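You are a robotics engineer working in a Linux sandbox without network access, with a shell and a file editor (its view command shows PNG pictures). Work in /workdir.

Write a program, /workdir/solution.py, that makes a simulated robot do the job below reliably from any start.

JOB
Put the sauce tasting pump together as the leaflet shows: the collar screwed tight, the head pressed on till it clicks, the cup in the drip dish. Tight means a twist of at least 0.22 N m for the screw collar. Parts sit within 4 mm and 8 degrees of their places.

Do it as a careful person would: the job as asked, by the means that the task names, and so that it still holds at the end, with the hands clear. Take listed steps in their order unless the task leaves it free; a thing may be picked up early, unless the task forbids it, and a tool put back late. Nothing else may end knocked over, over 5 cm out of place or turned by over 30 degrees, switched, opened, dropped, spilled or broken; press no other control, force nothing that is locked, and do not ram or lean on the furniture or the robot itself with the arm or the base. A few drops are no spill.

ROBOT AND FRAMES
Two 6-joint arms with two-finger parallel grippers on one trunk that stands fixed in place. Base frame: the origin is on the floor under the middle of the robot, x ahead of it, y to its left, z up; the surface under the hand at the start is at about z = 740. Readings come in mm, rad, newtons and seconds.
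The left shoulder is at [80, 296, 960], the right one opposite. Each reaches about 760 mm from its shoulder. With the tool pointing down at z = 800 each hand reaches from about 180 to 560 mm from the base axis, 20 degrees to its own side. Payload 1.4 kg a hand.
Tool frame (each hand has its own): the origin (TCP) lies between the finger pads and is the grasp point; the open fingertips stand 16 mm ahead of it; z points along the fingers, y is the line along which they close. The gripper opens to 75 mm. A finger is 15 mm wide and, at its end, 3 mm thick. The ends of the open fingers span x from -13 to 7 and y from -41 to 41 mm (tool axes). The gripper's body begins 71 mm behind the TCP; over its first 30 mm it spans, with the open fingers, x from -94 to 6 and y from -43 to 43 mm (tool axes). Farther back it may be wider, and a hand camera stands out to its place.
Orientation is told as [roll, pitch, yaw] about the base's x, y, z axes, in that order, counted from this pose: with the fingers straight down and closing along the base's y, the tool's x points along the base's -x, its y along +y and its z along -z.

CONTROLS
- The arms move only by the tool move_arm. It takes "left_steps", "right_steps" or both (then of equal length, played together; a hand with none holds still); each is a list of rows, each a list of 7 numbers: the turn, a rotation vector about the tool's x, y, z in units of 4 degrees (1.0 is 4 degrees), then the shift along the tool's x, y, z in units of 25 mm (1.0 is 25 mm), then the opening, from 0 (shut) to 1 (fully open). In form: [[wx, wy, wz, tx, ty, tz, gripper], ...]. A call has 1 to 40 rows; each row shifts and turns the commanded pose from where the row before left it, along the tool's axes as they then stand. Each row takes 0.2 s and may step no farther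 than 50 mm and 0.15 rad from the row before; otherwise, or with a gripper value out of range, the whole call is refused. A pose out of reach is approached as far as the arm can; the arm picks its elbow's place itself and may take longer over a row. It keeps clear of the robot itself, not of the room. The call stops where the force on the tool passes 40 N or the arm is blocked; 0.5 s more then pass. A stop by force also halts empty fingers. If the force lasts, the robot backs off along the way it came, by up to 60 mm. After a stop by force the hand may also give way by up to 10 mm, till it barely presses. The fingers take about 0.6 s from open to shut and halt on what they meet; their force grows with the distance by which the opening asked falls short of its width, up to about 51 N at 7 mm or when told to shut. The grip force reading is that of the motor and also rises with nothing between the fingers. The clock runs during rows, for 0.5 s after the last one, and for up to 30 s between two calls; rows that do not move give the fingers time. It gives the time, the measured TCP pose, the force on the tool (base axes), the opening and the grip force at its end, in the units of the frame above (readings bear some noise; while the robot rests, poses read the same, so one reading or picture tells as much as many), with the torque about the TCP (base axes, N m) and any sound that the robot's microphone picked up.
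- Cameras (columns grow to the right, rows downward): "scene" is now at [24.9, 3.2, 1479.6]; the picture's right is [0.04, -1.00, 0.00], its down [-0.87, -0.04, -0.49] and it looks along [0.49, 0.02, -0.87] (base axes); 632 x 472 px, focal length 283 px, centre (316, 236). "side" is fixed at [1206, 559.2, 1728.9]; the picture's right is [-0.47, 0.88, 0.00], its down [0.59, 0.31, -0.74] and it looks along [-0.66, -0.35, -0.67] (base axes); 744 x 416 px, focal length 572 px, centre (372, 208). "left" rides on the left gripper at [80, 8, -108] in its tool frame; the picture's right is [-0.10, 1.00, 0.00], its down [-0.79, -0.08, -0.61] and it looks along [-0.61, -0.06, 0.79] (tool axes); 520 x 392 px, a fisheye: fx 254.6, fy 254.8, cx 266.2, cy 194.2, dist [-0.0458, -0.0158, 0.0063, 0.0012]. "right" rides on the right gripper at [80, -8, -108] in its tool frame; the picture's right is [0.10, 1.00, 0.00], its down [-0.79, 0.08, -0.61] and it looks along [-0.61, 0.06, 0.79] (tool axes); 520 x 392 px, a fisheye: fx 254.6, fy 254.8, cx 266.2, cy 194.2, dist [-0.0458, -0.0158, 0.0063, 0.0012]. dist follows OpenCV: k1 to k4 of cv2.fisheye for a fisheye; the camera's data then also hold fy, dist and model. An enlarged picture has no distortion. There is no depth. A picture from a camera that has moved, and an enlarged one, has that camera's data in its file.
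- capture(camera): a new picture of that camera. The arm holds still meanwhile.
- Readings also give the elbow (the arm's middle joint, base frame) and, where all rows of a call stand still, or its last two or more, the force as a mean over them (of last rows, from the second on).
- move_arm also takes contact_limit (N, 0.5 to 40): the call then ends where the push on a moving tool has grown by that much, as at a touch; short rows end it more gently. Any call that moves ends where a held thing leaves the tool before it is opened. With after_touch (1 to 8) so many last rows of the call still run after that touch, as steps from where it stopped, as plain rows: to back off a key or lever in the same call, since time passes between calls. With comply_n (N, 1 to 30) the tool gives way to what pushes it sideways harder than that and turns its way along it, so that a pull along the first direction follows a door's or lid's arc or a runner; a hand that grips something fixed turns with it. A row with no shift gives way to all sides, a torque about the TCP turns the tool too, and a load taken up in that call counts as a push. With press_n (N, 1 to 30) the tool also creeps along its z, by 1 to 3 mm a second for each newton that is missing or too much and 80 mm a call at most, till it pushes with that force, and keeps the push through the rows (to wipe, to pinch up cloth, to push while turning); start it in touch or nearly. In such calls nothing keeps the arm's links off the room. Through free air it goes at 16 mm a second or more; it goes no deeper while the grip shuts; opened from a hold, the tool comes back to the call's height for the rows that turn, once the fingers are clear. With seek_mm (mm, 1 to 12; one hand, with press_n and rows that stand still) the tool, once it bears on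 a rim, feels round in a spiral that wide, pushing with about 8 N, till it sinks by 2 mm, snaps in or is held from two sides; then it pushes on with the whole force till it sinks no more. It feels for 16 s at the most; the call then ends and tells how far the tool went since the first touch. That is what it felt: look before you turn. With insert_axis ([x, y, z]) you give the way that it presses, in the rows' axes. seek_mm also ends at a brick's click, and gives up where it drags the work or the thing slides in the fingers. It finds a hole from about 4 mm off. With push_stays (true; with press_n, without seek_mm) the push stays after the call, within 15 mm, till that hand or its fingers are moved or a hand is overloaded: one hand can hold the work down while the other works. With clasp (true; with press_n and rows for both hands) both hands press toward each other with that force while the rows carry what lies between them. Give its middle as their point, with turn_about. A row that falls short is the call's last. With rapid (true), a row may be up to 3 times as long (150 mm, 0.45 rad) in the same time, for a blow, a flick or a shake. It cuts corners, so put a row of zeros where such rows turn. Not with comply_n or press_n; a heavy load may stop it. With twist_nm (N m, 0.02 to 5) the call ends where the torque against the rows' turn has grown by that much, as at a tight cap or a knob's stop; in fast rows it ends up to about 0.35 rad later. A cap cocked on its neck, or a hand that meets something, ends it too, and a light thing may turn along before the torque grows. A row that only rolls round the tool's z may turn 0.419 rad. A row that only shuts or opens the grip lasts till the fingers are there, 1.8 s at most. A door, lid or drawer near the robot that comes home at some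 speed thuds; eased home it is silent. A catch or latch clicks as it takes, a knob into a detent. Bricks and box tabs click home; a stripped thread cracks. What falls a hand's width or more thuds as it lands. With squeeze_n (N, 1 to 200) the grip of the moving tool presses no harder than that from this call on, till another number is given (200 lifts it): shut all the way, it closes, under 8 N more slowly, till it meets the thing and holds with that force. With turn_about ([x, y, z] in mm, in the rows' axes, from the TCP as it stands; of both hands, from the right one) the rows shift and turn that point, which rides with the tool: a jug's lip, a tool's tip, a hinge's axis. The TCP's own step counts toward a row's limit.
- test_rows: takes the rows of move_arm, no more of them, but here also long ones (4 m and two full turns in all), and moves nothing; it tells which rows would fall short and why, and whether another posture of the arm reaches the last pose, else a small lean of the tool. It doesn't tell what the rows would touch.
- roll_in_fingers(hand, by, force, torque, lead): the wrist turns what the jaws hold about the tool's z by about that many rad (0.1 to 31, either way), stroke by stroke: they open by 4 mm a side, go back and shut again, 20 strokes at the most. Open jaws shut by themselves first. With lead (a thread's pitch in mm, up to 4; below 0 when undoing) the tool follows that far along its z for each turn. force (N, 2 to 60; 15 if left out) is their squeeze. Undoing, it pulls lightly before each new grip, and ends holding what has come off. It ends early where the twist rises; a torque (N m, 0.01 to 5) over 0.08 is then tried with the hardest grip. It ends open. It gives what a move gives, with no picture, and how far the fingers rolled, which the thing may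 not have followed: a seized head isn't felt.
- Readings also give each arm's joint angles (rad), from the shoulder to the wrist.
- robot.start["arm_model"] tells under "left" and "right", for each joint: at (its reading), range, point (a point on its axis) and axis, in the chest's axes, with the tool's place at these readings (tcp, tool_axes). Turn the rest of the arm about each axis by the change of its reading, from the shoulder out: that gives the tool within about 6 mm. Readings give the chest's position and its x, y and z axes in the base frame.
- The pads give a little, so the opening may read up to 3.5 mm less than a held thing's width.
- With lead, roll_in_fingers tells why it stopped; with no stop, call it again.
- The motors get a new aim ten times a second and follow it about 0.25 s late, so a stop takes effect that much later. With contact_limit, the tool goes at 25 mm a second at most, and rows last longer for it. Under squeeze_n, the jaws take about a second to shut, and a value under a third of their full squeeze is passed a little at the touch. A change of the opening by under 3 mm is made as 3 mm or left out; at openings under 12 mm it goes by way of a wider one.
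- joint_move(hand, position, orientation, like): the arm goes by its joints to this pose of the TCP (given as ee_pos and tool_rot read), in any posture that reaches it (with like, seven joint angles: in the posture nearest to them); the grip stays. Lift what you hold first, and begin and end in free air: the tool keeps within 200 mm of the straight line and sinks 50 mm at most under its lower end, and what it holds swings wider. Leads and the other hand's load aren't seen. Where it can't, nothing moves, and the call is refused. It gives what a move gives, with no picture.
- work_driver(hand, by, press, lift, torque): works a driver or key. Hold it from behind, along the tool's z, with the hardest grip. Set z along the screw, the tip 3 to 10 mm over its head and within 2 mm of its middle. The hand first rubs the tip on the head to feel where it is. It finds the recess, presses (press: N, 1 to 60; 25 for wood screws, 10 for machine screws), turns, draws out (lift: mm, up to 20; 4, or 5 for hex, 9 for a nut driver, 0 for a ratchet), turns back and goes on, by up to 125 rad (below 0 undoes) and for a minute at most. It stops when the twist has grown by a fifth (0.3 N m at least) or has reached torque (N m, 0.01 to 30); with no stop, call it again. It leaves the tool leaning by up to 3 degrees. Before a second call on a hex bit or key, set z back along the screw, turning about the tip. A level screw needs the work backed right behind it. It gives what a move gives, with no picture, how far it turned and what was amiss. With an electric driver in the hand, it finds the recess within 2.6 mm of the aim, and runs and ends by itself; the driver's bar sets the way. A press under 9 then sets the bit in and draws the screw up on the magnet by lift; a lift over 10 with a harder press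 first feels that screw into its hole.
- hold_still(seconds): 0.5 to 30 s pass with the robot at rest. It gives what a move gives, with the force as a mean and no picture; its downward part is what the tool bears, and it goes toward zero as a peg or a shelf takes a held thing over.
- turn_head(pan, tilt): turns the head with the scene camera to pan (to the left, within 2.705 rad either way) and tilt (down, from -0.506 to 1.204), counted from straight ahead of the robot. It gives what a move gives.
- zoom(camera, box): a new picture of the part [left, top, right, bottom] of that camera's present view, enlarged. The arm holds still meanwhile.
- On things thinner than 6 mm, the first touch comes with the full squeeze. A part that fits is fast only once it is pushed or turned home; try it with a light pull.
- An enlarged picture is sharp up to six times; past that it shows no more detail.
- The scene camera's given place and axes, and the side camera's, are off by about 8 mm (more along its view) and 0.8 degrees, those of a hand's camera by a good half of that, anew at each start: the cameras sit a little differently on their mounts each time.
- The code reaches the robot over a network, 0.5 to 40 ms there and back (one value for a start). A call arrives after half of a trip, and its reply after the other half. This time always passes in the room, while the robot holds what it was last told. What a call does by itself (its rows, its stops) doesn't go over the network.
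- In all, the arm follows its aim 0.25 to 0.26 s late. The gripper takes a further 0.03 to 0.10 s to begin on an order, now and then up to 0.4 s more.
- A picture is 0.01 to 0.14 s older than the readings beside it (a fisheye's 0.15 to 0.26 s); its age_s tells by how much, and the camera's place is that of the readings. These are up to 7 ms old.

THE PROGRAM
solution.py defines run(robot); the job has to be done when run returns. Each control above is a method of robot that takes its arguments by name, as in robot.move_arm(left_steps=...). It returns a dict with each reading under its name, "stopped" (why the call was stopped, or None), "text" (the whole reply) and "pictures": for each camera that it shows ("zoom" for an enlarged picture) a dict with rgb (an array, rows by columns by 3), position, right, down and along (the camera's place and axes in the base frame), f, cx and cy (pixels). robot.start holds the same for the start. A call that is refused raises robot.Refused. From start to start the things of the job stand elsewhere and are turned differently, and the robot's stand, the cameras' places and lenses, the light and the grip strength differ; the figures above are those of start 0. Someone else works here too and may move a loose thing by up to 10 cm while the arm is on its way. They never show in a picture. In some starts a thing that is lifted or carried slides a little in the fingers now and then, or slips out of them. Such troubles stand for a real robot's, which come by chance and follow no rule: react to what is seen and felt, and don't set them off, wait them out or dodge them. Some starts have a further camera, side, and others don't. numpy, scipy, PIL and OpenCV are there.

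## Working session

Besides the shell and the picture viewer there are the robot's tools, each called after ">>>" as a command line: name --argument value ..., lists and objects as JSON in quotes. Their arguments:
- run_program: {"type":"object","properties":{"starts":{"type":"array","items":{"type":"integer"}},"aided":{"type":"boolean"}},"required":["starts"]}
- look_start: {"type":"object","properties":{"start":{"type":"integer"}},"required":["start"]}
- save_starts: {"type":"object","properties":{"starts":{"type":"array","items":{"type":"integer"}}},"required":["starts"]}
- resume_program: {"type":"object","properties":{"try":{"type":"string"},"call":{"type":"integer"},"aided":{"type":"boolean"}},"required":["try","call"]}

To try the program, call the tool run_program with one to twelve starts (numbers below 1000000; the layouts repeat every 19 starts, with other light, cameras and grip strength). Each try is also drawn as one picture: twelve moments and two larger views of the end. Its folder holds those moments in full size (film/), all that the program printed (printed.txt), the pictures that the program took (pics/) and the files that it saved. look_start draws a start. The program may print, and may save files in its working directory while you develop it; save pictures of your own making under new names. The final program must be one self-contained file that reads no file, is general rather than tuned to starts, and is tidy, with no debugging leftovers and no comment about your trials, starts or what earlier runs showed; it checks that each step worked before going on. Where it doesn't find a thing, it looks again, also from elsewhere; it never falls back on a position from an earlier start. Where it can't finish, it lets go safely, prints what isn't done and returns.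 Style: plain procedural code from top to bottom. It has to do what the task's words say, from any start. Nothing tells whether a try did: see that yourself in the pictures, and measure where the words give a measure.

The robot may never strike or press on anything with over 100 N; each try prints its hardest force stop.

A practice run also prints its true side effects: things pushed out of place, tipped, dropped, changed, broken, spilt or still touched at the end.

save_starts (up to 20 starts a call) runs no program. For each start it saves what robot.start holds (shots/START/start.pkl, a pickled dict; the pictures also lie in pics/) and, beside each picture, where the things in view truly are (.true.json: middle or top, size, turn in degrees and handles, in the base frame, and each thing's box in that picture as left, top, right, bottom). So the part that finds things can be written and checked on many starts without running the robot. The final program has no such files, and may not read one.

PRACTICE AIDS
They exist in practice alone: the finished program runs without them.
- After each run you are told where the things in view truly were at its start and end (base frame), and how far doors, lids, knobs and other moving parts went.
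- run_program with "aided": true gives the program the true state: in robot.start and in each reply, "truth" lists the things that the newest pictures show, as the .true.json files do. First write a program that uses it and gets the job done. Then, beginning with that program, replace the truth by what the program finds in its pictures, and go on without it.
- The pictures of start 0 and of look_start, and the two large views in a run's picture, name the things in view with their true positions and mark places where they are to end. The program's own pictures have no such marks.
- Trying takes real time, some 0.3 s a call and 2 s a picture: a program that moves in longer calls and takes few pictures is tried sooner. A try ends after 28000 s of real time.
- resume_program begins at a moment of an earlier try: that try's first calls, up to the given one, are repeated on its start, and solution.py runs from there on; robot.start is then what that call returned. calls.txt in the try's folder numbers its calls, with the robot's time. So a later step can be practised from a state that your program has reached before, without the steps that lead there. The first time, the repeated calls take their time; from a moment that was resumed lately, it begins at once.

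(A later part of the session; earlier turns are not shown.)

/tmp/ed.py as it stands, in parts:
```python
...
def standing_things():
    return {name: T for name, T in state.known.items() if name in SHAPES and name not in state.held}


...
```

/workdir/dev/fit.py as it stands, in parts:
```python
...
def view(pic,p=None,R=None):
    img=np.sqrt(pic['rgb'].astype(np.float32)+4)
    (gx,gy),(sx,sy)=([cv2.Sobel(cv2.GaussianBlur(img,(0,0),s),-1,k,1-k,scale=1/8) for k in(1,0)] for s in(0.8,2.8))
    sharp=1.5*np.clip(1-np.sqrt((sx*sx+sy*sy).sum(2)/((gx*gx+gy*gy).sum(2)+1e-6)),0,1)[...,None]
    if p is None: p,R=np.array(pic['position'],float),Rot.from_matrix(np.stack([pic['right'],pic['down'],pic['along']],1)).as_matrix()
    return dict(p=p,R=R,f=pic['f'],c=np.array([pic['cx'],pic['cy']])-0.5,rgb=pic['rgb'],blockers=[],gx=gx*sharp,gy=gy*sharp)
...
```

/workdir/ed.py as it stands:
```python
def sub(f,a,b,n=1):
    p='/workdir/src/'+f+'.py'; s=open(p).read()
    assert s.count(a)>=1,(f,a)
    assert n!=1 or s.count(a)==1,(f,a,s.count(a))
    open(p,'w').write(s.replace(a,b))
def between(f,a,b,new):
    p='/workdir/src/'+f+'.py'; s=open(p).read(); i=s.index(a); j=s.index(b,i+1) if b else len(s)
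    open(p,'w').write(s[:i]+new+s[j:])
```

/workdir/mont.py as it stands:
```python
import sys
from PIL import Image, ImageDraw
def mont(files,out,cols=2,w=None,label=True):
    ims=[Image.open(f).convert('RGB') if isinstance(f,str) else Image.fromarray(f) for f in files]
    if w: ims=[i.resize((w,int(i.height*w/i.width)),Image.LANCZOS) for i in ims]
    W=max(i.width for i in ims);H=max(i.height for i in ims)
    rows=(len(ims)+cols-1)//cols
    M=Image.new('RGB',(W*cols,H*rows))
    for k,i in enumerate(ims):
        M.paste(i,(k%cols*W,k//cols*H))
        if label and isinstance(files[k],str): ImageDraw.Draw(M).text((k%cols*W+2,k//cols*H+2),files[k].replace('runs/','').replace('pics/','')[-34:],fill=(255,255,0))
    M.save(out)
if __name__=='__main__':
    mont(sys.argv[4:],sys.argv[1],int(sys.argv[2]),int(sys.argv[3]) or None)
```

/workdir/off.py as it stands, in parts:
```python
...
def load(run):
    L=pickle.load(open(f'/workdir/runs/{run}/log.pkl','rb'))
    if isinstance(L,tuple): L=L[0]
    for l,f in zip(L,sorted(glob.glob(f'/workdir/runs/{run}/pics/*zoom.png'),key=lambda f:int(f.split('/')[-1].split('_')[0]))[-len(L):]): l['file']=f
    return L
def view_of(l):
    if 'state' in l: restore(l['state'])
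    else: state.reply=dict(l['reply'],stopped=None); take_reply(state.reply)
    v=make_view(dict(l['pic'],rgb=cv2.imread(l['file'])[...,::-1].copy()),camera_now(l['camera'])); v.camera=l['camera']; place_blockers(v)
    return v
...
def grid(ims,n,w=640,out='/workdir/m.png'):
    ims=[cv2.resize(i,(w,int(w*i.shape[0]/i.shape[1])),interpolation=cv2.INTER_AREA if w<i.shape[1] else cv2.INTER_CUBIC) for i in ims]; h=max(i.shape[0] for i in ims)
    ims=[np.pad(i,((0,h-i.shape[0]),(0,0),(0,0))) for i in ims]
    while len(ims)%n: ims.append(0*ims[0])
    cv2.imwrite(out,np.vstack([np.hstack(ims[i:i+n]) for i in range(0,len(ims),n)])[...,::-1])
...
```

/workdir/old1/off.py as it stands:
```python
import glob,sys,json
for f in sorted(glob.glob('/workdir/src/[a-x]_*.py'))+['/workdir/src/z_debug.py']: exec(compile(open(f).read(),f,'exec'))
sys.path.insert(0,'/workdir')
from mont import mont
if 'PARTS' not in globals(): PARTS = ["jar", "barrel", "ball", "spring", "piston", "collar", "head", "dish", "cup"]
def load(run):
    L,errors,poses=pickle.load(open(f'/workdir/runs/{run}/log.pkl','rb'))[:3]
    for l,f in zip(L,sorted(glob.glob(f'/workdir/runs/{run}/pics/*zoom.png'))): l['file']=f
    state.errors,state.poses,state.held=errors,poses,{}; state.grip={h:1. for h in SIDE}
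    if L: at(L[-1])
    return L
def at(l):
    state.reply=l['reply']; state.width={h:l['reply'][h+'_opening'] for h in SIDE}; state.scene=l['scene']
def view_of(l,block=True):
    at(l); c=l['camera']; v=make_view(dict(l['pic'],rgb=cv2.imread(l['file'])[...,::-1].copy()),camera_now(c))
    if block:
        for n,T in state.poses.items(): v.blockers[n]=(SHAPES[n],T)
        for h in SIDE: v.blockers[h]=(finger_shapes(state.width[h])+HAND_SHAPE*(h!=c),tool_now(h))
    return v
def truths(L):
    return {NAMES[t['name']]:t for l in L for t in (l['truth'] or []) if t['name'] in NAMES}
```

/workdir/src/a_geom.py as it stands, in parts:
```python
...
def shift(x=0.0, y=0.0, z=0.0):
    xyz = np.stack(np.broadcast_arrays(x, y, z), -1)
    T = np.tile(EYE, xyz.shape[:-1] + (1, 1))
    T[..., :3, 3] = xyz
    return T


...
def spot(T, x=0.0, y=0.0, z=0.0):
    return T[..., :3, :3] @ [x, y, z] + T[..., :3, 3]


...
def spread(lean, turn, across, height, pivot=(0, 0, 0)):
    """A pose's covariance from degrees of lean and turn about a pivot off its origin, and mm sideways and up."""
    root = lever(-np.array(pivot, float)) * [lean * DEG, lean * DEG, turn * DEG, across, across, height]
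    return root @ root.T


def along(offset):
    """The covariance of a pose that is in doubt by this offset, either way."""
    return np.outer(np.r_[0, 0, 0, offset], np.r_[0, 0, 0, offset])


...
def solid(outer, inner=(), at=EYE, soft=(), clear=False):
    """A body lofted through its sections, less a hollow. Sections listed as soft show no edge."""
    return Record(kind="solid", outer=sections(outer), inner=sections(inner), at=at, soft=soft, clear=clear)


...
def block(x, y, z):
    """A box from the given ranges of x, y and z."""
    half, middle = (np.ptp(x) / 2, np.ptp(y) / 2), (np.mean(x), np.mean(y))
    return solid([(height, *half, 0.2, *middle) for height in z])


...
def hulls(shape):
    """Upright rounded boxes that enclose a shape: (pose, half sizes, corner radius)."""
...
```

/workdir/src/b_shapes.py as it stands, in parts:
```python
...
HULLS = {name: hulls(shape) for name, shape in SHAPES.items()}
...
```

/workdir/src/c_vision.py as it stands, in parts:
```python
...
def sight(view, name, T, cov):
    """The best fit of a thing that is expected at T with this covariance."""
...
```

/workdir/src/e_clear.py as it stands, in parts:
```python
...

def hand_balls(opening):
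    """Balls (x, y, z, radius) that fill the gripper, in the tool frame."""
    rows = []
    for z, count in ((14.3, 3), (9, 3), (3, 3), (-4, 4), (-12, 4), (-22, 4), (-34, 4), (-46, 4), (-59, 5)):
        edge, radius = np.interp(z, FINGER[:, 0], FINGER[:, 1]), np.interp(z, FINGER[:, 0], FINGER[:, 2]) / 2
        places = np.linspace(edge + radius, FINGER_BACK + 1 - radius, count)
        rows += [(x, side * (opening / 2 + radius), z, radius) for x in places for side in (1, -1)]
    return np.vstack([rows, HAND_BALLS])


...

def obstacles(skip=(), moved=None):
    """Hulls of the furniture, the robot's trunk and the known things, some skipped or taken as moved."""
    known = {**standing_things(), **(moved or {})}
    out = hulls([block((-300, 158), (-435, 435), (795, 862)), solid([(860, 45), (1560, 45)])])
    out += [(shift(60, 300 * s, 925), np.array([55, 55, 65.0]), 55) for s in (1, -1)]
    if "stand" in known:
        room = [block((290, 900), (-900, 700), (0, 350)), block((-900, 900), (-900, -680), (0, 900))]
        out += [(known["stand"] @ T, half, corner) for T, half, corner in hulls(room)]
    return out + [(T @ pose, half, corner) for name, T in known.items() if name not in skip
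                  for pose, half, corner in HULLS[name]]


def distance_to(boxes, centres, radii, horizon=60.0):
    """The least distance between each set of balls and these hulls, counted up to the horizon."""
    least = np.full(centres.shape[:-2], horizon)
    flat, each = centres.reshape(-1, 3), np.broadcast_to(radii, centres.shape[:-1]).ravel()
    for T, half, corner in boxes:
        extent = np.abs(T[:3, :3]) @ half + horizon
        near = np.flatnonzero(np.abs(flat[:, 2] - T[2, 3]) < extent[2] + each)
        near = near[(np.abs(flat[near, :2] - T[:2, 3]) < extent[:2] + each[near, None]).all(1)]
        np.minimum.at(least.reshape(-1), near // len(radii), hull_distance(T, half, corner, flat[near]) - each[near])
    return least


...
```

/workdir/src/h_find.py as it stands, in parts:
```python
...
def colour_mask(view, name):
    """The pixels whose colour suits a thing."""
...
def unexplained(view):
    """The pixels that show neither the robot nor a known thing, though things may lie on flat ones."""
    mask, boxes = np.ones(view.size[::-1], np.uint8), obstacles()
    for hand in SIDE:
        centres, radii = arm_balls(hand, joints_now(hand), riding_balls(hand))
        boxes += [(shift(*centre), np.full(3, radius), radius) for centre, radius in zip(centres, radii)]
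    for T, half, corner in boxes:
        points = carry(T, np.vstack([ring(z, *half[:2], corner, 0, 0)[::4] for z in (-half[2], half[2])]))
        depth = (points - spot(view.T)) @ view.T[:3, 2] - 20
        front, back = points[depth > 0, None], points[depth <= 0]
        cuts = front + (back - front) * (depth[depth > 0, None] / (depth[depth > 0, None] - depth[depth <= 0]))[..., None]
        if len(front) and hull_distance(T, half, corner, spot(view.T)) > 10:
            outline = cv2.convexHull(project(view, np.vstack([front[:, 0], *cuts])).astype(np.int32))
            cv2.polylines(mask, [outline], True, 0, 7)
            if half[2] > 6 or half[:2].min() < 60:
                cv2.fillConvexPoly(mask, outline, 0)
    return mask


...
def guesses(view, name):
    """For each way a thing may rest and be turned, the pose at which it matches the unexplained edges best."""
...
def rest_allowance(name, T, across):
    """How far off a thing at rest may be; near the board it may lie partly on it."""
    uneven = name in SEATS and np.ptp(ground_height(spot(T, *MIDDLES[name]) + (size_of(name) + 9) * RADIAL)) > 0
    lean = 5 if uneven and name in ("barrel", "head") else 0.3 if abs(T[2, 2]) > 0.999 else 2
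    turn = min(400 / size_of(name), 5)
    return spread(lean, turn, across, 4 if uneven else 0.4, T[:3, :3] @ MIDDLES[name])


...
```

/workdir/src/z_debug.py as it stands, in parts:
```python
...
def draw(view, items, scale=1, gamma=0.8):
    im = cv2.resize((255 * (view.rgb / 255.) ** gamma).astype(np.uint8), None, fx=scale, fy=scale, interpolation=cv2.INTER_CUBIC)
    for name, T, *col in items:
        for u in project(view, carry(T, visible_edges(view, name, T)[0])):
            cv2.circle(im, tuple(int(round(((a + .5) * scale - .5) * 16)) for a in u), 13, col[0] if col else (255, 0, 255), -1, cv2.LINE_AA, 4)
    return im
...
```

>>> run_program --starts '[0,1,2,3,4,5,6,7,8,9,10,11]' --aided true

```text
start 0: the program ran to its end; ended at 58 s after 40 calls; force stops 0; side effects: none; picture: runs/028_start0/film.png
truly, at the start (base frame, mm): square pump jar middle [346.0, -279.0, 792.0], turned 164.0 degrees; pump barrel middle [432.0, 206.0, 761.0], turned 148.0 degrees; valve ball middle [296.0, 395.0, 746.0], turned 151.0 degrees; pump spring middle [536.0, 251.0, 758.0], turned 106.0 degrees; pump piston middle [346.0, 345.0, 781.0], turned -146.0 degrees; drip dish middle [320.0, 47.0, 748.0], turned 77.0 degrees; tasting cup middle [528.0, -211.0, 758.0], turned -43.0 degrees; screw collar middle [654.0, -68.0, 754.0], turned -55.0 degrees; pump head middle [322.0, 196.0, 762.0], turned -109.0 degrees; drying board middle [420.0, 295.0, 767.0], turned -90.0 degrees; pump stand middle [458.0, 50.0, 760.0], turned -90.0 degrees; pump leaflet middle [668.0, 262.0, 873.0], turned -91.0 degrees
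truly, at the end (base frame, mm): square pump jar middle [346.0, -279.0, 792.0], turned 164.0 degrees; pump barrel middle [432.0, 206.0, 761.0], turned 148.0 degrees; valve ball middle [296.0, 395.0, 746.0], turned 151.0 degrees; pump spring middle [536.0, 251.0, 758.0], turned 106.0 degrees; pump piston middle [346.0, 345.0, 781.0], turned -146.0 degrees; drip dish middle [320.0, 47.0, 748.0], turned 77.0 degrees; tasting cup middle [528.0, -211.0, 758.0], turned -43.0 degrees; screw collar middle [654.0, -68.0, 754.0], turned -55.0 degrees; pump head middle [322.0, 196.0, 762.0], turned -109.0 degrees; drying board middle [420.0, 295.0, 767.0], turned -90.0 degrees
missing ['leaflet'] notruth [] pics 30 cpu 47
bad {'ball': [323.0, -56.0, 0.0]}

start 1: the program ran to its end; ended at 38 s after 27 calls; force stops 0; side effects: none; picture: runs/028_start1/film.png
truly, at the start (base frame, mm): square pump jar middle [462.0, -265.0, 792.0], turned 147.0 degrees; pump barrel middle [315.0, 197.0, 761.0], turned 48.0 degrees; valve ball middle [229.0, 81.0, 754.0], turned -109.0 degrees; pump spring middle [449.0, 135.0, 758.0], turned 19.0 degrees; pump piston middle [468.0, 27.0, 773.0], turned -121.0 degrees; drip dish middle [309.0, -334.0, 748.0], turned -25.0 degrees; tasting cup middle [542.0, -381.0, 758.0], turned 57.0 degrees; screw collar middle [570.0, -296.0, 754.0], turned 153.0 degrees; pump head middle [439.0, 338.0, 756.0], turned -174.0 degrees; drying board middle [311.0, 136.0, 767.0], turned -87.0 degrees
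truly, at the end (base frame, mm): square pump jar middle [462.0, -265.0, 792.0], turned 147.0 degrees; pump barrel middle [315.0, 197.0, 761.0], turned 48.0 degrees; valve ball middle [229.0, 81.0, 754.0], turned -109.0 degrees; pump spring middle [449.0, 135.0, 758.0], turned 19.0 degrees; pump piston middle [468.0, 27.0, 773.0], turned -121.0 degrees; drip dish middle [309.0, -334.0, 748.0], turned -25.0 degrees; tasting cup middle [542.0, -381.0, 758.0], turned 57.0 degrees; screw collar middle [570.0, -296.0, 754.0], turned 153.0 degrees; pump head middle [439.0, 338.0, 756.0], turned -174.0 degrees
missing [] notruth ['stand', 'leaflet'] pics 23 cpu 33
bad {'head': [9.0, 0.0, 0.0]}

start 2: the program ran to its end; ended at 46 s after 35 calls; force stops 0; side effects: none; picture: runs/028_start2/film.png
truly, at the start (base frame, mm): square pump jar middle [520.0, -61.0, 792.0], turned -114.0 degrees; pump barrel middle [410.0, 337.0, 753.0], turned -166.0 degrees; valve ball middle [249.0, 118.0, 746.0], turned -176.0 degrees; pump spring middle [209.0, 487.0, 758.0], turned -11.0 degrees; pump piston middle [244.0, -49.0, 773.0], turned 104.0 degrees; drip dish middle [233.0, -149.0, 748.0], turned 48.0 degrees; tasting cup middle [458.0, -203.0, 758.0], turned 176.0 degrees; screw collar middle [218.0, -265.0, 754.0], turned 87.0 degrees; pump head middle [401.0, 166.0, 756.0], turned 92.0 degrees; pump stand middle [358.0, 50.0, 760.0], turned -90.0 degrees; drying board middle [250.0, 277.0, 767.0], turned -98.0 degrees; pump leaflet middle [564.0, 290.0, 873.0], turned -90.0 degrees
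truly, at the end (base frame, mm): square pump jar middle [520.0, -61.0, 792.0], turned -114.0 degrees; pump barrel middle [410.0, 337.0, 753.0], turned -166.0 degrees; valve ball middle [249.0, 118.0, 746.0], turned -176.0 degrees; pump spring middle [209.0, 487.0, 758.0], turned -11.0 degrees; pump piston middle [244.0, -49.0, 773.0], turned 104.0 degrees; drip dish middle [233.0, -149.0, 748.0], turned 48.0 degrees; tasting cup middle [458.0, -203.0, 758.0], turned 176.0 degrees; screw collar middle [218.0, -265.0, 754.0], turned 87.0 degrees; pump head middle [401.0, 166.0, 756.0], turned 92.0 degrees; pump leaflet middle [564.0, 290.0, 873.0], turned -90.0 degrees; drying board middle [250.0, 277.0, 767.0], turned -98.0 degrees
missing [] notruth [] pics 27 cpu 37
bad {}

start 3: the program ran to its end; ended at 42 s after 26 calls; force stops 0; side effects: none; picture: runs/028_start3/film.png
truly, at the start (base frame, mm): square pump jar middle [296.0, -77.0, 792.0], turned -36.0 degrees; pump barrel middle [411.0, 504.0, 753.0], turned -155.0 degrees; valve ball middle [226.0, 472.0, 746.0], turned 168.0 degrees; pump spring middle [314.0, 353.0, 766.0], turned -106.0 degrees; pump piston middle [311.0, 410.0, 781.0], turned 123.0 degrees; drip dish middle [272.0, -262.0, 748.0], turned 41.0 degrees; tasting cup middle [467.0, -91.0, 758.0], turned 171.0 degrees; screw collar middle [186.0, -115.0, 754.0], turned -21.0 degrees; pump head middle [407.0, 215.0, 756.0], turned -92.0 degrees; drying board middle [320.0, 345.0, 767.0], turned -90.0 degrees; pump stand middle [358.0, 100.0, 760.0], turned -90.0 degrees; pump leaflet middle [564.0, 340.0, 873.0], turned -90.0 degrees
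truly, at the end (base frame, mm): square pump jar middle [296.0, -77.0, 792.0], turned -36.0 degrees; pump barrel middle [411.0, 504.0, 753.0], turned -155.0 degrees; valve ball middle [226.0, 472.0, 746.0], turned 168.0 degrees; pump spring middle [314.0, 353.0, 766.0], turned -106.0 degrees; pump piston middle [311.0, 410.0, 781.0], turned 123.0 degrees; drip dish middle [272.0, -262.0, 748.0], turned 41.0 degrees; tasting cup middle [467.0, -91.0, 758.0], turned 171.0 degrees; screw collar middle [186.0, -115.0, 754.0], turned -21.0 degrees; pump head middle [407.0, 215.0, 756.0], turned -92.0 degrees; drying board middle [320.0, 345.0, 767.0], turned -90.0 degrees; pump leaflet middle [564.0, 340.0, 873.0], turned -90.0 degrees
missing ['collar'] notruth [] pics 22 cpu 35
bad {}

start 4: the program ran to its end; ended at 43 s after 27 calls; force stops 0; side effects: none; picture: runs/028_start4/film.png
truly, at the start (base frame, mm): square pump jar middle [392.0, -282.0, 792.0], turned -96.0 degrees; pump barrel middle [456.0, 363.0, 753.0], turned -52.0 degrees; valve ball middle [312.0, 212.0, 754.0], turned -180.0 degrees; pump spring middle [299.0, -50.0, 758.0], turned -125.0 degrees; pump piston middle [351.0, 282.0, 773.0], turned -75.0 degrees; drip dish middle [533.0, -527.0, 748.0], turned -105.0 degrees; tasting cup middle [392.0, -476.0, 758.0], turned 7.0 degrees; screw collar middle [304.0, -111.0, 754.0], turned -90.0 degrees; pump head middle [343.0, 96.0, 764.0], turned 63.0 degrees; drying board middle [385.0, 123.0, 767.0], turned -91.0 degrees; pump stand middle [458.0, -100.0, 760.0], turned -90.0 degrees; pump leaflet middle [662.0, 113.0, 873.0], turned -91.0 degrees
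truly, at the end (base frame, mm): square pump jar middle [392.0, -282.0, 792.0], turned -96.0 degrees; pump barrel middle [456.0, 363.0, 753.0], turned -52.0 degrees; valve ball middle [312.0, 212.0, 754.0], turned -180.0 degrees; pump spring middle [299.0, -50.0, 758.0], turned -125.0 degrees; pump piston middle [351.0, 282.0, 773.0], turned -75.0 degrees; drip dish middle [533.0, -527.0, 748.0], turned -105.0 degrees; tasting cup middle [392.0, -476.0, 758.0], turned 7.0 degrees; screw collar middle [304.0, -111.0, 754.0], turned -90.0 degrees; pump head middle [343.0, 96.0, 764.0], turned 63.0 degrees
missing [] notruth [] pics 23 cpu 36
bad {}

start 5: the program ran to its end; ended at 47 s after 41 calls; force stops 0; side effects: none; picture: runs/028_start5/film.png
truly, at the start (base frame, mm): square pump jar middle [504.0, -321.0, 792.0], turned -172.0 degrees; pump barrel middle [204.0, -10.0, 753.0], turned 5.0 degrees; valve ball middle [364.0, 215.0, 754.0], turned -62.0 degrees; pump spring middle [227.0, 211.0, 758.0], turned 143.0 degrees; pump piston middle [346.0, 344.0, 773.0], turned -109.0 degrees; drip dish middle [195.0, -384.0, 748.0], turned 134.0 degrees; tasting cup middle [467.0, -440.0, 758.0], turned 178.0 degrees; screw collar middle [268.0, -234.0, 754.0], turned 171.0 degrees; pump head middle [383.0, 92.0, 764.0], turned -67.0 degrees; drying board middle [356.0, 143.0, 767.0], turned -91.0 degrees; pump stand middle [358.0, -100.0, 760.0], turned -90.0 degrees; pump leaflet middle [567.0, 144.0, 873.0], turned -92.0 degrees
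truly, at the end (base frame, mm): square pump jar middle [504.0, -321.0, 792.0], turned -172.0 degrees; pump barrel middle [204.0, -10.0, 753.0], turned 5.0 degrees; valve ball middle [364.0, 215.0, 754.0], turned -62.0 degrees; pump spring middle [227.0, 211.0, 758.0], turned 143.0 degrees; pump piston middle [346.0, 344.0, 773.0], turned -109.0 degrees; drip dish middle [195.0, -384.0, 748.0], turned 134.0 degrees; tasting cup middle [467.0, -440.0, 758.0], turned 178.0 degrees; screw collar middle [268.0, -234.0, 754.0], turned 171.0 degrees; pump head middle [383.0, 92.0, 764.0], turned -67.0 degrees
missing [] notruth [] pics 31 cpu 35
bad {'piston': [-8.0, 5.0, 1.0], 'dish': [4.0, -8.0, 0.0]}

start 6: the program ran to its end; ended at 40 s after 27 calls; force stops 0; side effects: none; picture: runs/028_start6/film.png
truly, at the start (base frame, mm): square pump jar middle [512.0, -207.0, 792.0], turned -15.0 degrees; pump barrel middle [291.0, 120.0, 761.0], turned -95.0 degrees; valve ball middle [237.0, 65.0, 746.0], turned -50.0 degrees; pump spring middle [486.0, 113.0, 758.0], turned 91.0 degrees; pump piston middle [464.0, 58.0, 773.0], turned -92.0 degrees; drip dish middle [438.0, -391.0, 748.0], turned -38.0 degrees; tasting cup middle [408.0, -230.0, 758.0], turned 15.0 degrees; screw collar middle [305.0, -270.0, 754.0], turned 129.0 degrees; pump head middle [362.0, 299.0, 762.0], turned -139.0 degrees; drying board middle [370.0, 195.0, 767.0], turned -90.0 degrees; pump stand middle [408.0, -50.0, 760.0], turned -90.0 degrees; pump leaflet middle [613.0, 171.0, 873.0], turned -91.0 degrees
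truly, at the end (base frame, mm): square pump jar middle [512.0, -207.0, 792.0], turned -15.0 degrees; pump barrel middle [291.0, 120.0, 761.0], turned -95.0 degrees; valve ball middle [237.0, 65.0, 746.0], turned -50.0 degrees; pump spring middle [486.0, 113.0, 758.0], turned 91.0 degrees; pump piston middle [464.0, 58.0, 773.0], turned -92.0 degrees; drip dish middle [438.0, -391.0, 748.0], turned -38.0 degrees; tasting cup middle [408.0, -230.0, 758.0], turned 15.0 degrees; screw collar middle [305.0, -270.0, 754.0], turned 129.0 degrees; pump head middle [362.0, 299.0, 762.0], turned -139.0 degrees; drying board middle [370.0, 195.0, 767.0], turned -90.0 degrees
missing [] notruth [] pics 23 cpu 33
bad {}

start 7: the program ran to its end; ended at 40 s after 27 calls; force stops 0; side effects: none; picture: runs/028_start7/film.png
truly, at the start (base frame, mm): square pump jar middle [295.0, -86.0, 792.0], turned 113.0 degrees; pump barrel middle [432.0, 223.0, 761.0], turned 104.0 degrees; valve ball middle [240.0, 76.0, 746.0], turned -46.0 degrees; pump spring middle [258.0, 134.0, 758.0], turned -17.0 degrees; pump piston middle [404.0, 317.0, 781.0], turned -92.0 degrees; drip dish middle [387.0, -211.0, 748.0], turned 68.0 degrees; tasting cup middle [554.0, -213.0, 758.0], turned 137.0 degrees; screw collar middle [560.0, -62.0, 754.0], turned 166.0 degrees; pump head middle [318.0, 493.0, 756.0], turned -143.0 degrees; drying board middle [389.0, 269.0, 767.0], turned -82.0 degrees; pump stand middle [408.0, 50.0, 760.0], turned -90.0 degrees; pump leaflet middle [614.0, 290.0, 873.0], turned -90.0 degrees
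truly, at the end (base frame, mm): square pump jar middle [295.0, -86.0, 792.0], turned 113.0 degrees; pump barrel middle [432.0, 223.0, 761.0], turned 104.0 degrees; valve ball middle [240.0, 76.0, 746.0], turned -46.0 degrees; pump spring middle [258.0, 134.0, 758.0], turned -17.0 degrees; pump piston middle [404.0, 317.0, 781.0], turned -92.0 degrees; drip dish middle [387.0, -211.0, 748.0], turned 68.0 degrees; tasting cup middle [554.0, -213.0, 758.0], turned 137.0 degrees; screw collar middle [560.0, -62.0, 754.0], turned 166.0 degrees; pump head middle [318.0, 493.0, 756.0], turned -143.0 degrees; drying board middle [389.0, 269.0, 767.0], turned -82.0 degrees; pump leaflet middle [614.0, 290.0, 873.0], turned -90.0 degrees
missing [] notruth [] pics 23 cpu 33
bad {}

start 8: the program ran to its end; ended at 40 s after 27 calls; force stops 0; side effects: none; picture: runs/028_start8/film.png
truly, at the start (base frame, mm): square pump jar middle [520.0, -301.0, 792.0], turned -129.0 degrees; pump barrel middle [296.0, 14.0, 758.0], turned -85.0 degrees; valve ball middle [229.0, 246.0, 746.0], turned 129.0 degrees; pump spring middle [260.0, -89.0, 758.0], turned 133.0 degrees; pump piston middle [427.0, 73.0, 773.0], turned -165.0 degrees; drip dish middle [310.0, -412.0, 748.0], turned 26.0 degrees; tasting cup middle [366.0, -209.0, 758.0], turned -90.0 degrees; screw collar middle [567.0, -185.0, 754.0], turned 118.0 degrees; pump head middle [416.0, 169.0, 764.0], turned -119.0 degrees; drying board middle [384.0, 243.0, 767.0], turned -104.0 degrees; pump stand middle [408.0, -50.0, 760.0], turned -90.0 degrees; pump leaflet middle [609.0, 180.0, 873.0], turned -91.0 degrees
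truly, at the end (base frame, mm): square pump jar middle [520.0, -301.0, 792.0], turned -129.0 degrees; pump barrel middle [296.0, 14.0, 758.0], turned -85.0 degrees; valve ball middle [229.0, 246.0, 746.0], turned 129.0 degrees; pump spring middle [260.0, -89.0, 758.0], turned 133.0 degrees; pump piston middle [427.0, 73.0, 773.0], turned -165.0 degrees; drip dish middle [310.0, -412.0, 748.0], turned 26.0 degrees; tasting cup middle [366.0, -209.0, 758.0], turned -90.0 degrees; screw collar middle [567.0, -185.0, 754.0], turned 118.0 degrees; pump head middle [416.0, 169.0, 764.0], turned -119.0 degrees; drying board middle [384.0, 243.0, 767.0], turned -104.0 degrees
missing [] notruth [] pics 23 cpu 33
bad {}

start 9: the program ran to its end; ended at 48 s after 35 calls; force stops 0; side effects: none; picture: runs/028_start9/film.png
truly, at the start (base frame, mm): square pump jar middle [577.0, -102.0, 792.0], turned 33.0 degrees; pump barrel middle [507.0, 315.0, 756.0], turned -29.0 degrees; valve ball middle [349.0, 190.0, 746.0], turned -65.0 degrees; pump spring middle [379.0, 315.0, 766.0], turned 107.0 degrees; pump piston middle [434.0, 499.0, 773.0], turned 74.0 degrees; drip dish middle [376.0, -71.0, 748.0], turned -110.0 degrees; tasting cup middle [466.0, -104.0, 758.0], turned 2.0 degrees; screw collar middle [301.0, 106.0, 754.0], turned -106.0 degrees; pump head middle [473.0, 228.0, 762.0], turned 96.0 degrees; drying board middle [407.0, 325.0, 767.0], turned -81.0 degrees; pump stand middle [458.0, 100.0, 760.0], turned -90.0 degrees; pump leaflet middle [660.0, 367.0, 873.0], turned -90.0 degrees
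truly, at the end (base frame, mm): square pump jar middle [577.0, -102.0, 792.0], turned 33.0 degrees; pump barrel middle [507.0, 315.0, 756.0], turned -29.0 degrees; valve ball middle [349.0, 190.0, 746.0], turned -65.0 degrees; pump spring middle [379.0, 315.0, 766.0], turned 107.0 degrees; pump piston middle [434.0, 499.0, 773.0], turned 74.0 degrees; drip dish middle [376.0, -71.0, 748.0], turned -110.0 degrees; tasting cup middle [466.0, -104.0, 758.0], turned 2.0 degrees; screw collar middle [301.0, 106.0, 754.0], turned -106.0 degrees; pump head middle [473.0, 228.0, 762.0], turned 96.0 degrees; drying board middle [407.0, 325.0, 767.0], turned -81.0 degrees; pump leaflet middle [660.0, 367.0, 873.0], turned -90.0 degrees
missing [] notruth [] pics 27 cpu 40
bad {}

start 10: the program ran to its end; ended at 44 s after 35 calls; force stops 0; side effects: none; picture: runs/028_start10/film.png
truly, at the start (base frame, mm): square pump jar middle [385.0, -275.0, 792.0], turned 171.0 degrees; pump barrel middle [426.0, 308.0, 753.0], turned -123.0 degrees; valve ball middle [354.0, 329.0, 746.0], turned -30.0 degrees; pump spring middle [370.0, 51.0, 758.0], turned -119.0 degrees; pump piston middle [292.0, 100.0, 781.0], turned -78.0 degrees; drip dish middle [369.0, -409.0, 748.0], turned -36.0 degrees; tasting cup middle [505.0, -211.0, 758.0], turned 39.0 degrees; screw collar middle [605.0, -195.0, 754.0], turned 134.0 degrees; pump head middle [242.0, 188.0, 756.0], turned 122.0 degrees; pump stand middle [358.0, -50.0, 760.0], turned -90.0 degrees; drying board middle [320.0, 195.0, 767.0], turned -90.0 degrees; pump leaflet middle [558.0, 163.0, 873.0], turned -89.0 degrees
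truly, at the end (base frame, mm): square pump jar middle [385.0, -275.0, 792.0], turned 171.0 degrees; pump barrel middle [426.0, 308.0, 753.0], turned -123.0 degrees; valve ball middle [354.0, 329.0, 746.0], turned -30.0 degrees; pump spring middle [370.0, 51.0, 758.0], turned -119.0 degrees; pump piston middle [292.0, 100.0, 781.0], turned -78.0 degrees; drip dish middle [369.0, -409.0, 748.0], turned -36.0 degrees; tasting cup middle [505.0, -211.0, 758.0], turned 39.0 degrees; screw collar middle [605.0, -195.0, 754.0], turned 134.0 degrees; pump head middle [242.0, 188.0, 756.0], turned 122.0 degrees; drying board middle [320.0, 195.0, 767.0], turned -90.0 degrees; pump leaflet middle [558.0, 163.0, 873.0], turned -89.0 degrees
missing [] notruth [] pics 27 cpu 35
bad {}

start 11: the program ran to its end; ended at 57 s after 40 calls; force stops 0; side effects: none; picture: runs/028_start11/film.png
truly, at the start (base frame, mm): square pump jar middle [579.0, -314.0, 792.0], turned 1.0 degrees; pump barrel middle [398.0, 317.0, 761.0], turned 52.0 degrees; valve ball middle [574.0, -24.0, 746.0], turned -3.0 degrees; pump spring middle [285.0, 79.0, 758.0], turned -24.0 degrees; pump piston middle [441.0, 171.0, 781.0], turned 131.0 degrees; drip dish middle [339.0, -183.0, 748.0], turned -151.0 degrees; tasting cup middle [336.0, -89.0, 758.0], turned -100.0 degrees; screw collar middle [597.0, -147.0, 754.0], turned -13.0 degrees; pump head middle [380.0, 456.0, 756.0], turned 106.0 degrees; drying board middle [415.0, 224.0, 767.0], turned -91.0 degrees; pump stand middle [458.0, 0.0, 760.0], turned -90.0 degrees; pump leaflet middle [664.0, 240.0, 873.0], turned -90.0 degrees
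truly, at the end (base frame, mm): square pump jar middle [579.0, -314.0, 792.0], turned 1.0 degrees; pump barrel middle [398.0, 317.0, 761.0], turned 52.0 degrees; valve ball middle [574.0, -24.0, 746.0], turned -3.0 degrees; pump spring middle [285.0, 79.0, 758.0], turned -24.0 degrees; pump piston middle [441.0, 171.0, 781.0], turned 131.0 degrees; drip dish middle [339.0, -183.0, 748.0], turned -151.0 degrees; tasting cup middle [336.0, -89.0, 758.0], turned -100.0 degrees; screw collar middle [597.0, -147.0, 754.0], turned -13.0 degrees; pump head middle [380.0, 456.0, 756.0], turned 106.0 degrees; drying board middle [415.0, 224.0, 767.0], turned -91.0 degrees
missing ['leaflet'] notruth [] pics 30 cpu 46
bad {'ball': [41.0, 336.0, 0.0]}
```

```bash
cd /workdir; for s in 0 11 2 5 9 10; do echo "# $s"; grep -E "leaflet|stand|board" runs/028_start$s/out.txt | cut -c1-110; done; cat > /tmp/a.py <<'E'
exec(open('/workdir/off.py').read())
ims=[]
for run in ('028_start0','028_start11'):
  L=load(run)
  for k,name in((2,'leaflet'),(3,'leaflet')):
    v=view_of(L[k]); t0=time.time()
    G=sorted(guesses(v,name),key=lambda g:-g.score)
    print(name,len(G),time.time()-t0)
    im=draw(v,[(name,G[0].T)]); im[unexplained(v)*colour_mask(v,name)==0]//=2; ims.append(im)
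    for g in G[:5]:
        fit=sight(v,name,g.T,rest_allowance(name,g.T,3)+spread(.7,0,0,2)+along(.006*(spot(g.T)-spot(v.T))))
        print(round(g.score,2),spot(g.T).round(),round(np.degrees(np.arctan2(g.T[1,0],g.T[0,0]))),round(fit.quality,2),round(fit.share,2),spot(fit.T).round())
grid(ims,2,600)
E
python /tmp/a.py
```

```text
# 0
    located stand 0.83 scene [445.43  62.43 755.  ] [0. 0. 1.]
      #1 s stand q0.90 sh1.00 s3 d[ 0.6  0.3 -3.8][ 18.1   1.6 -28.1]
    located board 0.74 scene [406.35 310.36 748.  ] [0. 0. 1.]
      #5 s board q0.68 sh1.00 s3 d[ 0.2  0.4 -2.9][-3.9 -3.9  7.9]
      #6 s stand q0.89 sh1.00 s2 d[ 0.2  0.2 -0.4][ 10.5   0.8 -29.2]
      #9 s stand q0.90 sh1.00 s2 d[ 0.7 -0.1 -0.3][ 15.7   6.  -26.7]
      #12 s stand q0.90 sh1.00 s2 d[ 0.4  0.1 -0.2][ 11.8   3.2 -28.1]
# 11
    located stand 0.84 scene [465.81   3.34 755.  ] [0. 0. 1.]
      #1 s stand q0.91 sh1.00 s1 d[ 0.2 -0.6  2.8][  9.5  -0.4 -15.5]
    located board 0.79 scene [414.19 230.76 748.  ] [0. 0. 1.]
      #5 s board q0.73 sh1.00 s2 d[-0.1 -0.2  2.1][-2.3 -3.5  7.6]
      #6 s stand q0.91 sh1.00 s2 d[ 0.2 -0.6  0.1][ 12.6   2.5 -16.2]
      #9 s stand q0.90 sh1.00 s1 d[ 0.1 -0.6  0.1][ 14.4   0.1 -15.8]
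      #12 s stand q0.91 sh1.00 s1 d[ 0.1 -0.3  0. ][ 12.6   1.2 -15.6]
# 2
    located stand 0.81 scene [362.68  56.05 755.  ] [0. 0. 1.]
      #1 s stand q0.92 sh1.00 s3 d[ 0.6 -0.6  6.6][ 3.8  0.7 -7.6]
    located board 0.55 scene [246.43 284.14 748.  ] [0. 0. 1.]
      #5 s board q0.54 sh1.00 s5 d[ 0.2 -0.   5.8][-2.  -2.3  9.9]
      #6 s stand q0.91 sh1.00 s1 d[ 0.5 -0.3  0.4][ 4.8  5.3 -9.8]
    located leaflet 0.8 scene [548.26 296.76 872.  ] [0. 0. 1.]
      #8 s leaflet q0.77 sh1.00 s5 d[ 0.9 -0.4  0.2][-7.2 -8.1 12.9]
      #9 s stand q0.91 sh1.00 s1 d[ 0.5 -0.4  0. ][ 9.1  6.9 -7.2]
# 5
    located stand 0.83 scene [ 361.08 -106.27  755.  ] [0. 0. 1.]
      #1 s stand q0.93 sh1.00 s1 d[-0.3  0.   4.6][ 1.7  0.1 -5.2]
    located board 0.81 scene [348.48 144.97 748.  ] [0. 0. 1.]
      #5 s board q0.79 sh1.00 s3 d[ 0.  -0.1  5.7][ 0.7 -3.9  4.2]
      #6 s stand q0.92 sh1.00 s0 d[-0.4 -0.2  0.3][ 6.5 -4.7 -4. ]
      #9 s stand q0.92 sh1.00 s0 d[0.  0.  0.2][ 1.4  3.6 -6. ]
    located leaflet 0.81 scene [546.41 144.79 872.  ] [0. 0. 1.]
      #11 s leaflet q0.80 sh1.00 s3 d[ 0.2 -0.3 -0.2][-5.5 -1.   9.6]
      #12 s stand q0.91 sh1.00 s0 d[-0.1 -0.1  0.1][ 3.8 -0.5 -5.3]
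# 9
    located stand 0.83 scene [460.75  79.97 755.  ] [0. 0. 1.]
      #1 s stand q0.90 sh1.00 s3 d[-0.7 -0.4 -0.6][ 23.1   2.4 -35.8]
    located board 0.79 scene [414.49 310.82 748.  ] [0. 0. 1.]
      #5 s board q0.68 sh1.00 s3 d[-0.3 -0.1 -4.6][-8.9 -0.2  6.1]
      #6 s stand q0.91 sh1.00 s3 d[-0.4 -0.7 -0.1][ 26.1   2.  -33.1]
    located leaflet 0.82 scene [646.04 357.   872.  ] [0. 0. 1.]
      #8 s leaflet q0.82 sh1.00 s5 d[0.8 0.2 3.7][ 1.2 -4.2  5.3]
      #9 s stand q0.92 sh1.00 s3 d[-0.5 -0.2  0.1][ 20.7  -1.  -35.8]
# 10
    located stand 0.83 scene [354.96 -38.12 755.  ] [0. 0. 1.]
      #1 s stand q0.93 sh1.00 s3 d[ 0.7 -0.1  4.7][ 12.8   0.1 -24.7]
    located board 0.8 scene [316.01 207.6  748.  ] [0. 0. 1.]
      #5 s board q0.77 sh1.00 s2 d[ 0.3  0.1 -0.3][-4.1 -2.   7.3]
      #6 s stand q0.92 sh1.00 s2 d[0.4 0.  0.1][  8.5   4.8 -25.7]
    located leaflet 0.81 scene [535.54 171.22 872.  ] [0. 0. 1.]
      #8 s leaflet q0.79 sh1.00 s4 d[ 0.5 -0.5  0.7][-5.6 -2.9 12.3]
      #9 s stand q0.91 sh1.00 s2 d[ 0.6 -0.1 -0. ][ 14.4   6.4 -24.8]
leaflet 44 0.5934116840362549
0.48 [269. 183. 740.] -20 0.18 0.64 [269. 188. 742.]
0.47 [265. 160. 740.] 0 0.12 0.62 [262. 163. 740.]
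0.47 [305. 160. 740.] -2 0.21 0.74 [306. 159. 737.]
0.47 [268. 151. 740.] 2 0.12 0.62 [264. 154. 737.]
0.46 [289. 184. 740.] -10 0.19 0.68 [289. 188. 732.]
leaflet 30 0.3661069869995117
0.47 [340. 184. 740.] -5 0.21 1.0 [339. 186. 743.]
0.47 [321. 217. 740.] 15 0.17 0.98 [323. 219. 741.]
0.46 [324. 223. 740.] -23 0.15 1.0 [325. 224. 738.]
0.46 [350. 188. 740.] 0 0.25 1.0 [353. 189. 734.]
0.46 [353. 393. 740.] -36 0.12 1.0 [355. 388. 743.]
leaflet 44 0.6321306228637695
0.49 [354. 223. 740.] 38 0.15 0.73 [355. 224. 740.]
0.49 [382. 313. 740.] -40 0.14 0.85 [381. 312. 739.]
0.49 [313. 223. 740.] 0 0.25 0.76 [315. 229. 740.]
0.48 [313. 223. 740.] 0 0.25 0.76 [316. 229. 738.]
0.48 [352. 225. 740.] 36 0.15 0.75 [356. 219. 742.]
leaflet 29 0.4474449157714844
0.52 [328. 226. 740.] 0 0.2 1.0 [329. 230. 739.]
0.52 [326. 192. 740.] 16 0.16 0.99 [328. 190. 740.]
0.52 [318. 143. 740.] -2 0.21 1.0 [322. 146. 733.]
0.51 [328. 288. 740.] -6 0.18 1.0 [328. 283. 736.]
0.51 [325. 196. 740.] 12 0.15 1.0 [327. 193. 742.]
```

View /workdir/m.png

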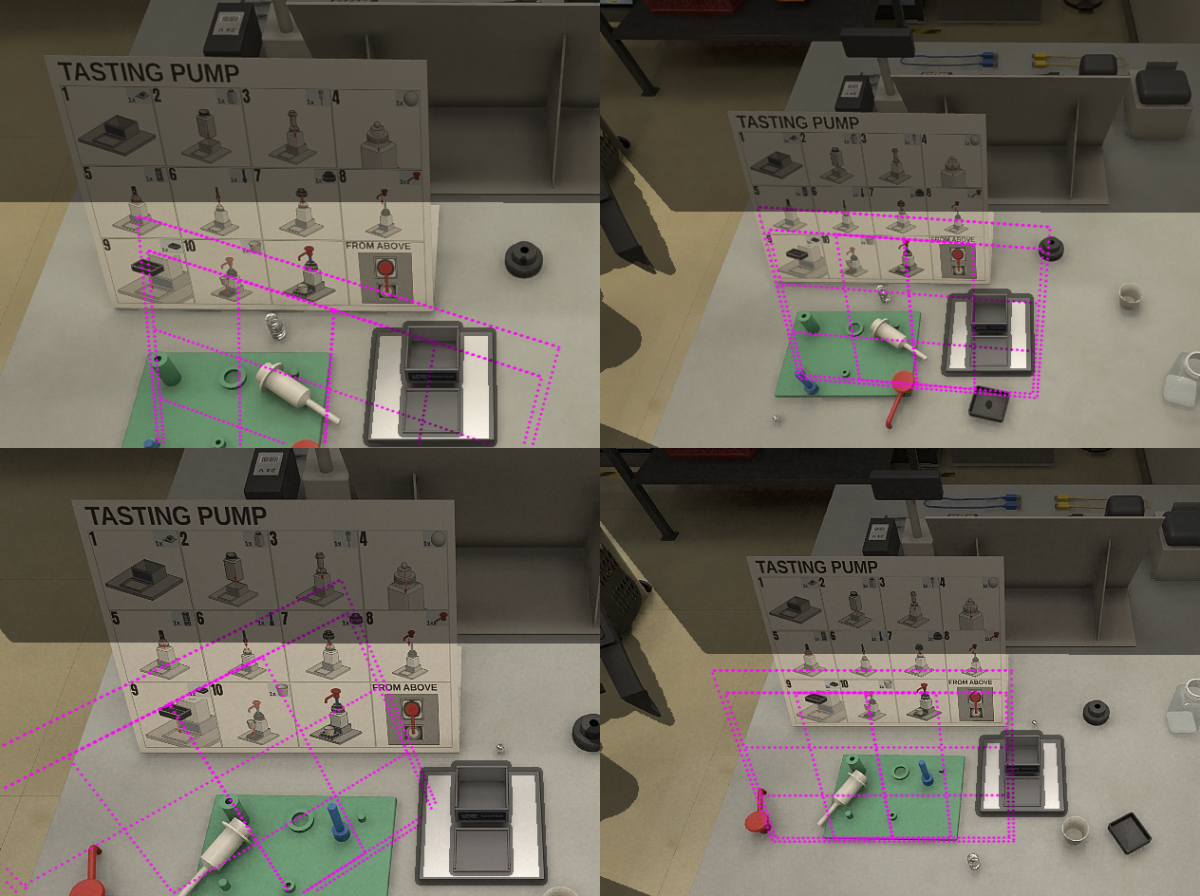

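```bash
cd /workdir; cat > /tmp/e.py <<'E'
import sys; sys.path.insert(0,'/workdir')
from ed import *
between('e_clear','def obstacles(','def distance_to','''def obstacles(skip=(), moved=None, room=ROOM):
    """Hulls of the robot's trunk, the room and the known things, some skipped or taken as moved."""
    known = {**standing_things(), **(moved or {})}
    placed = [(T, HULLS[name]) for name, T in known.items() if name not in skip]
    placed += [(known["stand"], room)] if "stand" in known else []
    return TRUNK + [(T @ pose, half, corner) for T, boxes in placed for pose, half, corner in boxes]


''')
sub('e_clear','''

def hand_balls(opening):''','''TRUNK = hulls([block((-300, 158), (-435, 435), (795, 862)), solid([(860, 45), (1560, 45)]),
               *(solid([(860, 55), (990, 55)], at=shift(60, y)) for y in (300, -300))])
# The fittings behind the work and the wall beside it, in the stand's frame.
ROOM = hulls([block((290, 900), (-900, 700), (0, 350)), block((-900, 900), (-900, -680), (0, 900))])


def hand_balls(opening):''')
sub('h_find','np.ones(view.size[::-1], np.uint8), obstacles()','np.ones(view.size[::-1], np.uint8), obstacles(room=[])')
E
python /tmp/e.py; cat > /tmp/a.py <<'E'
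exec(open('/workdir/off.py').read())
for s in range(12):
  L=load(f'028_start{s}'); o=[]
  for k,name in((2,'leaflet'),):
    v=view_of(L[k]); t0=time.time()
    G=sorted(guesses(v,name),key=lambda g:-g.score)
    for g in G[:3]:
        fit=sight(v,name,g.T,rest_allowance(name,g.T,3)+spread(.7,0,0,2)+along(.006*(spot(g.T)-spot(v.T))))
        o.append((round(float(g.score),2),round(float(fit.quality),2)))
  print(s,o)
E
python /tmp/a.py
```

```text
0 [(0.9, 0.8), (0.84, 0.71), (0.79, 0.75)]
1 [(0.87, 0.75), (0.85, 0.79), (0.82, 0.69)]
2 [(0.85, 0.74), (0.84, 0.8), (0.74, 0.73)]
3 [(0.9, 0.8), (0.86, 0.8), (0.82, 0.8)]
4 [(0.91, 0.75), (0.87, 0.78), (0.78, 0.77)]
5 [(0.92, 0.8), (0.9, 0.83), (0.81, 0.73)]
6 [(0.91, 0.76), (0.85, 0.79), (0.8, 0.81)]
7 [(0.9, 0.79), (0.88, 0.79), (0.76, 0.79)]
8 [(0.86, 0.77), (0.85, 0.76), (0.85, 0.78)]
9 [(0.92, 0.82), (0.92, 0.83), (0.78, 0.73)]
10 [(0.89, 0.77), (0.82, 0.74), (0.81, 0.68)]
11 [(0.94, 0.78), (0.91, 0.71), (0.84, 0.8)]
```

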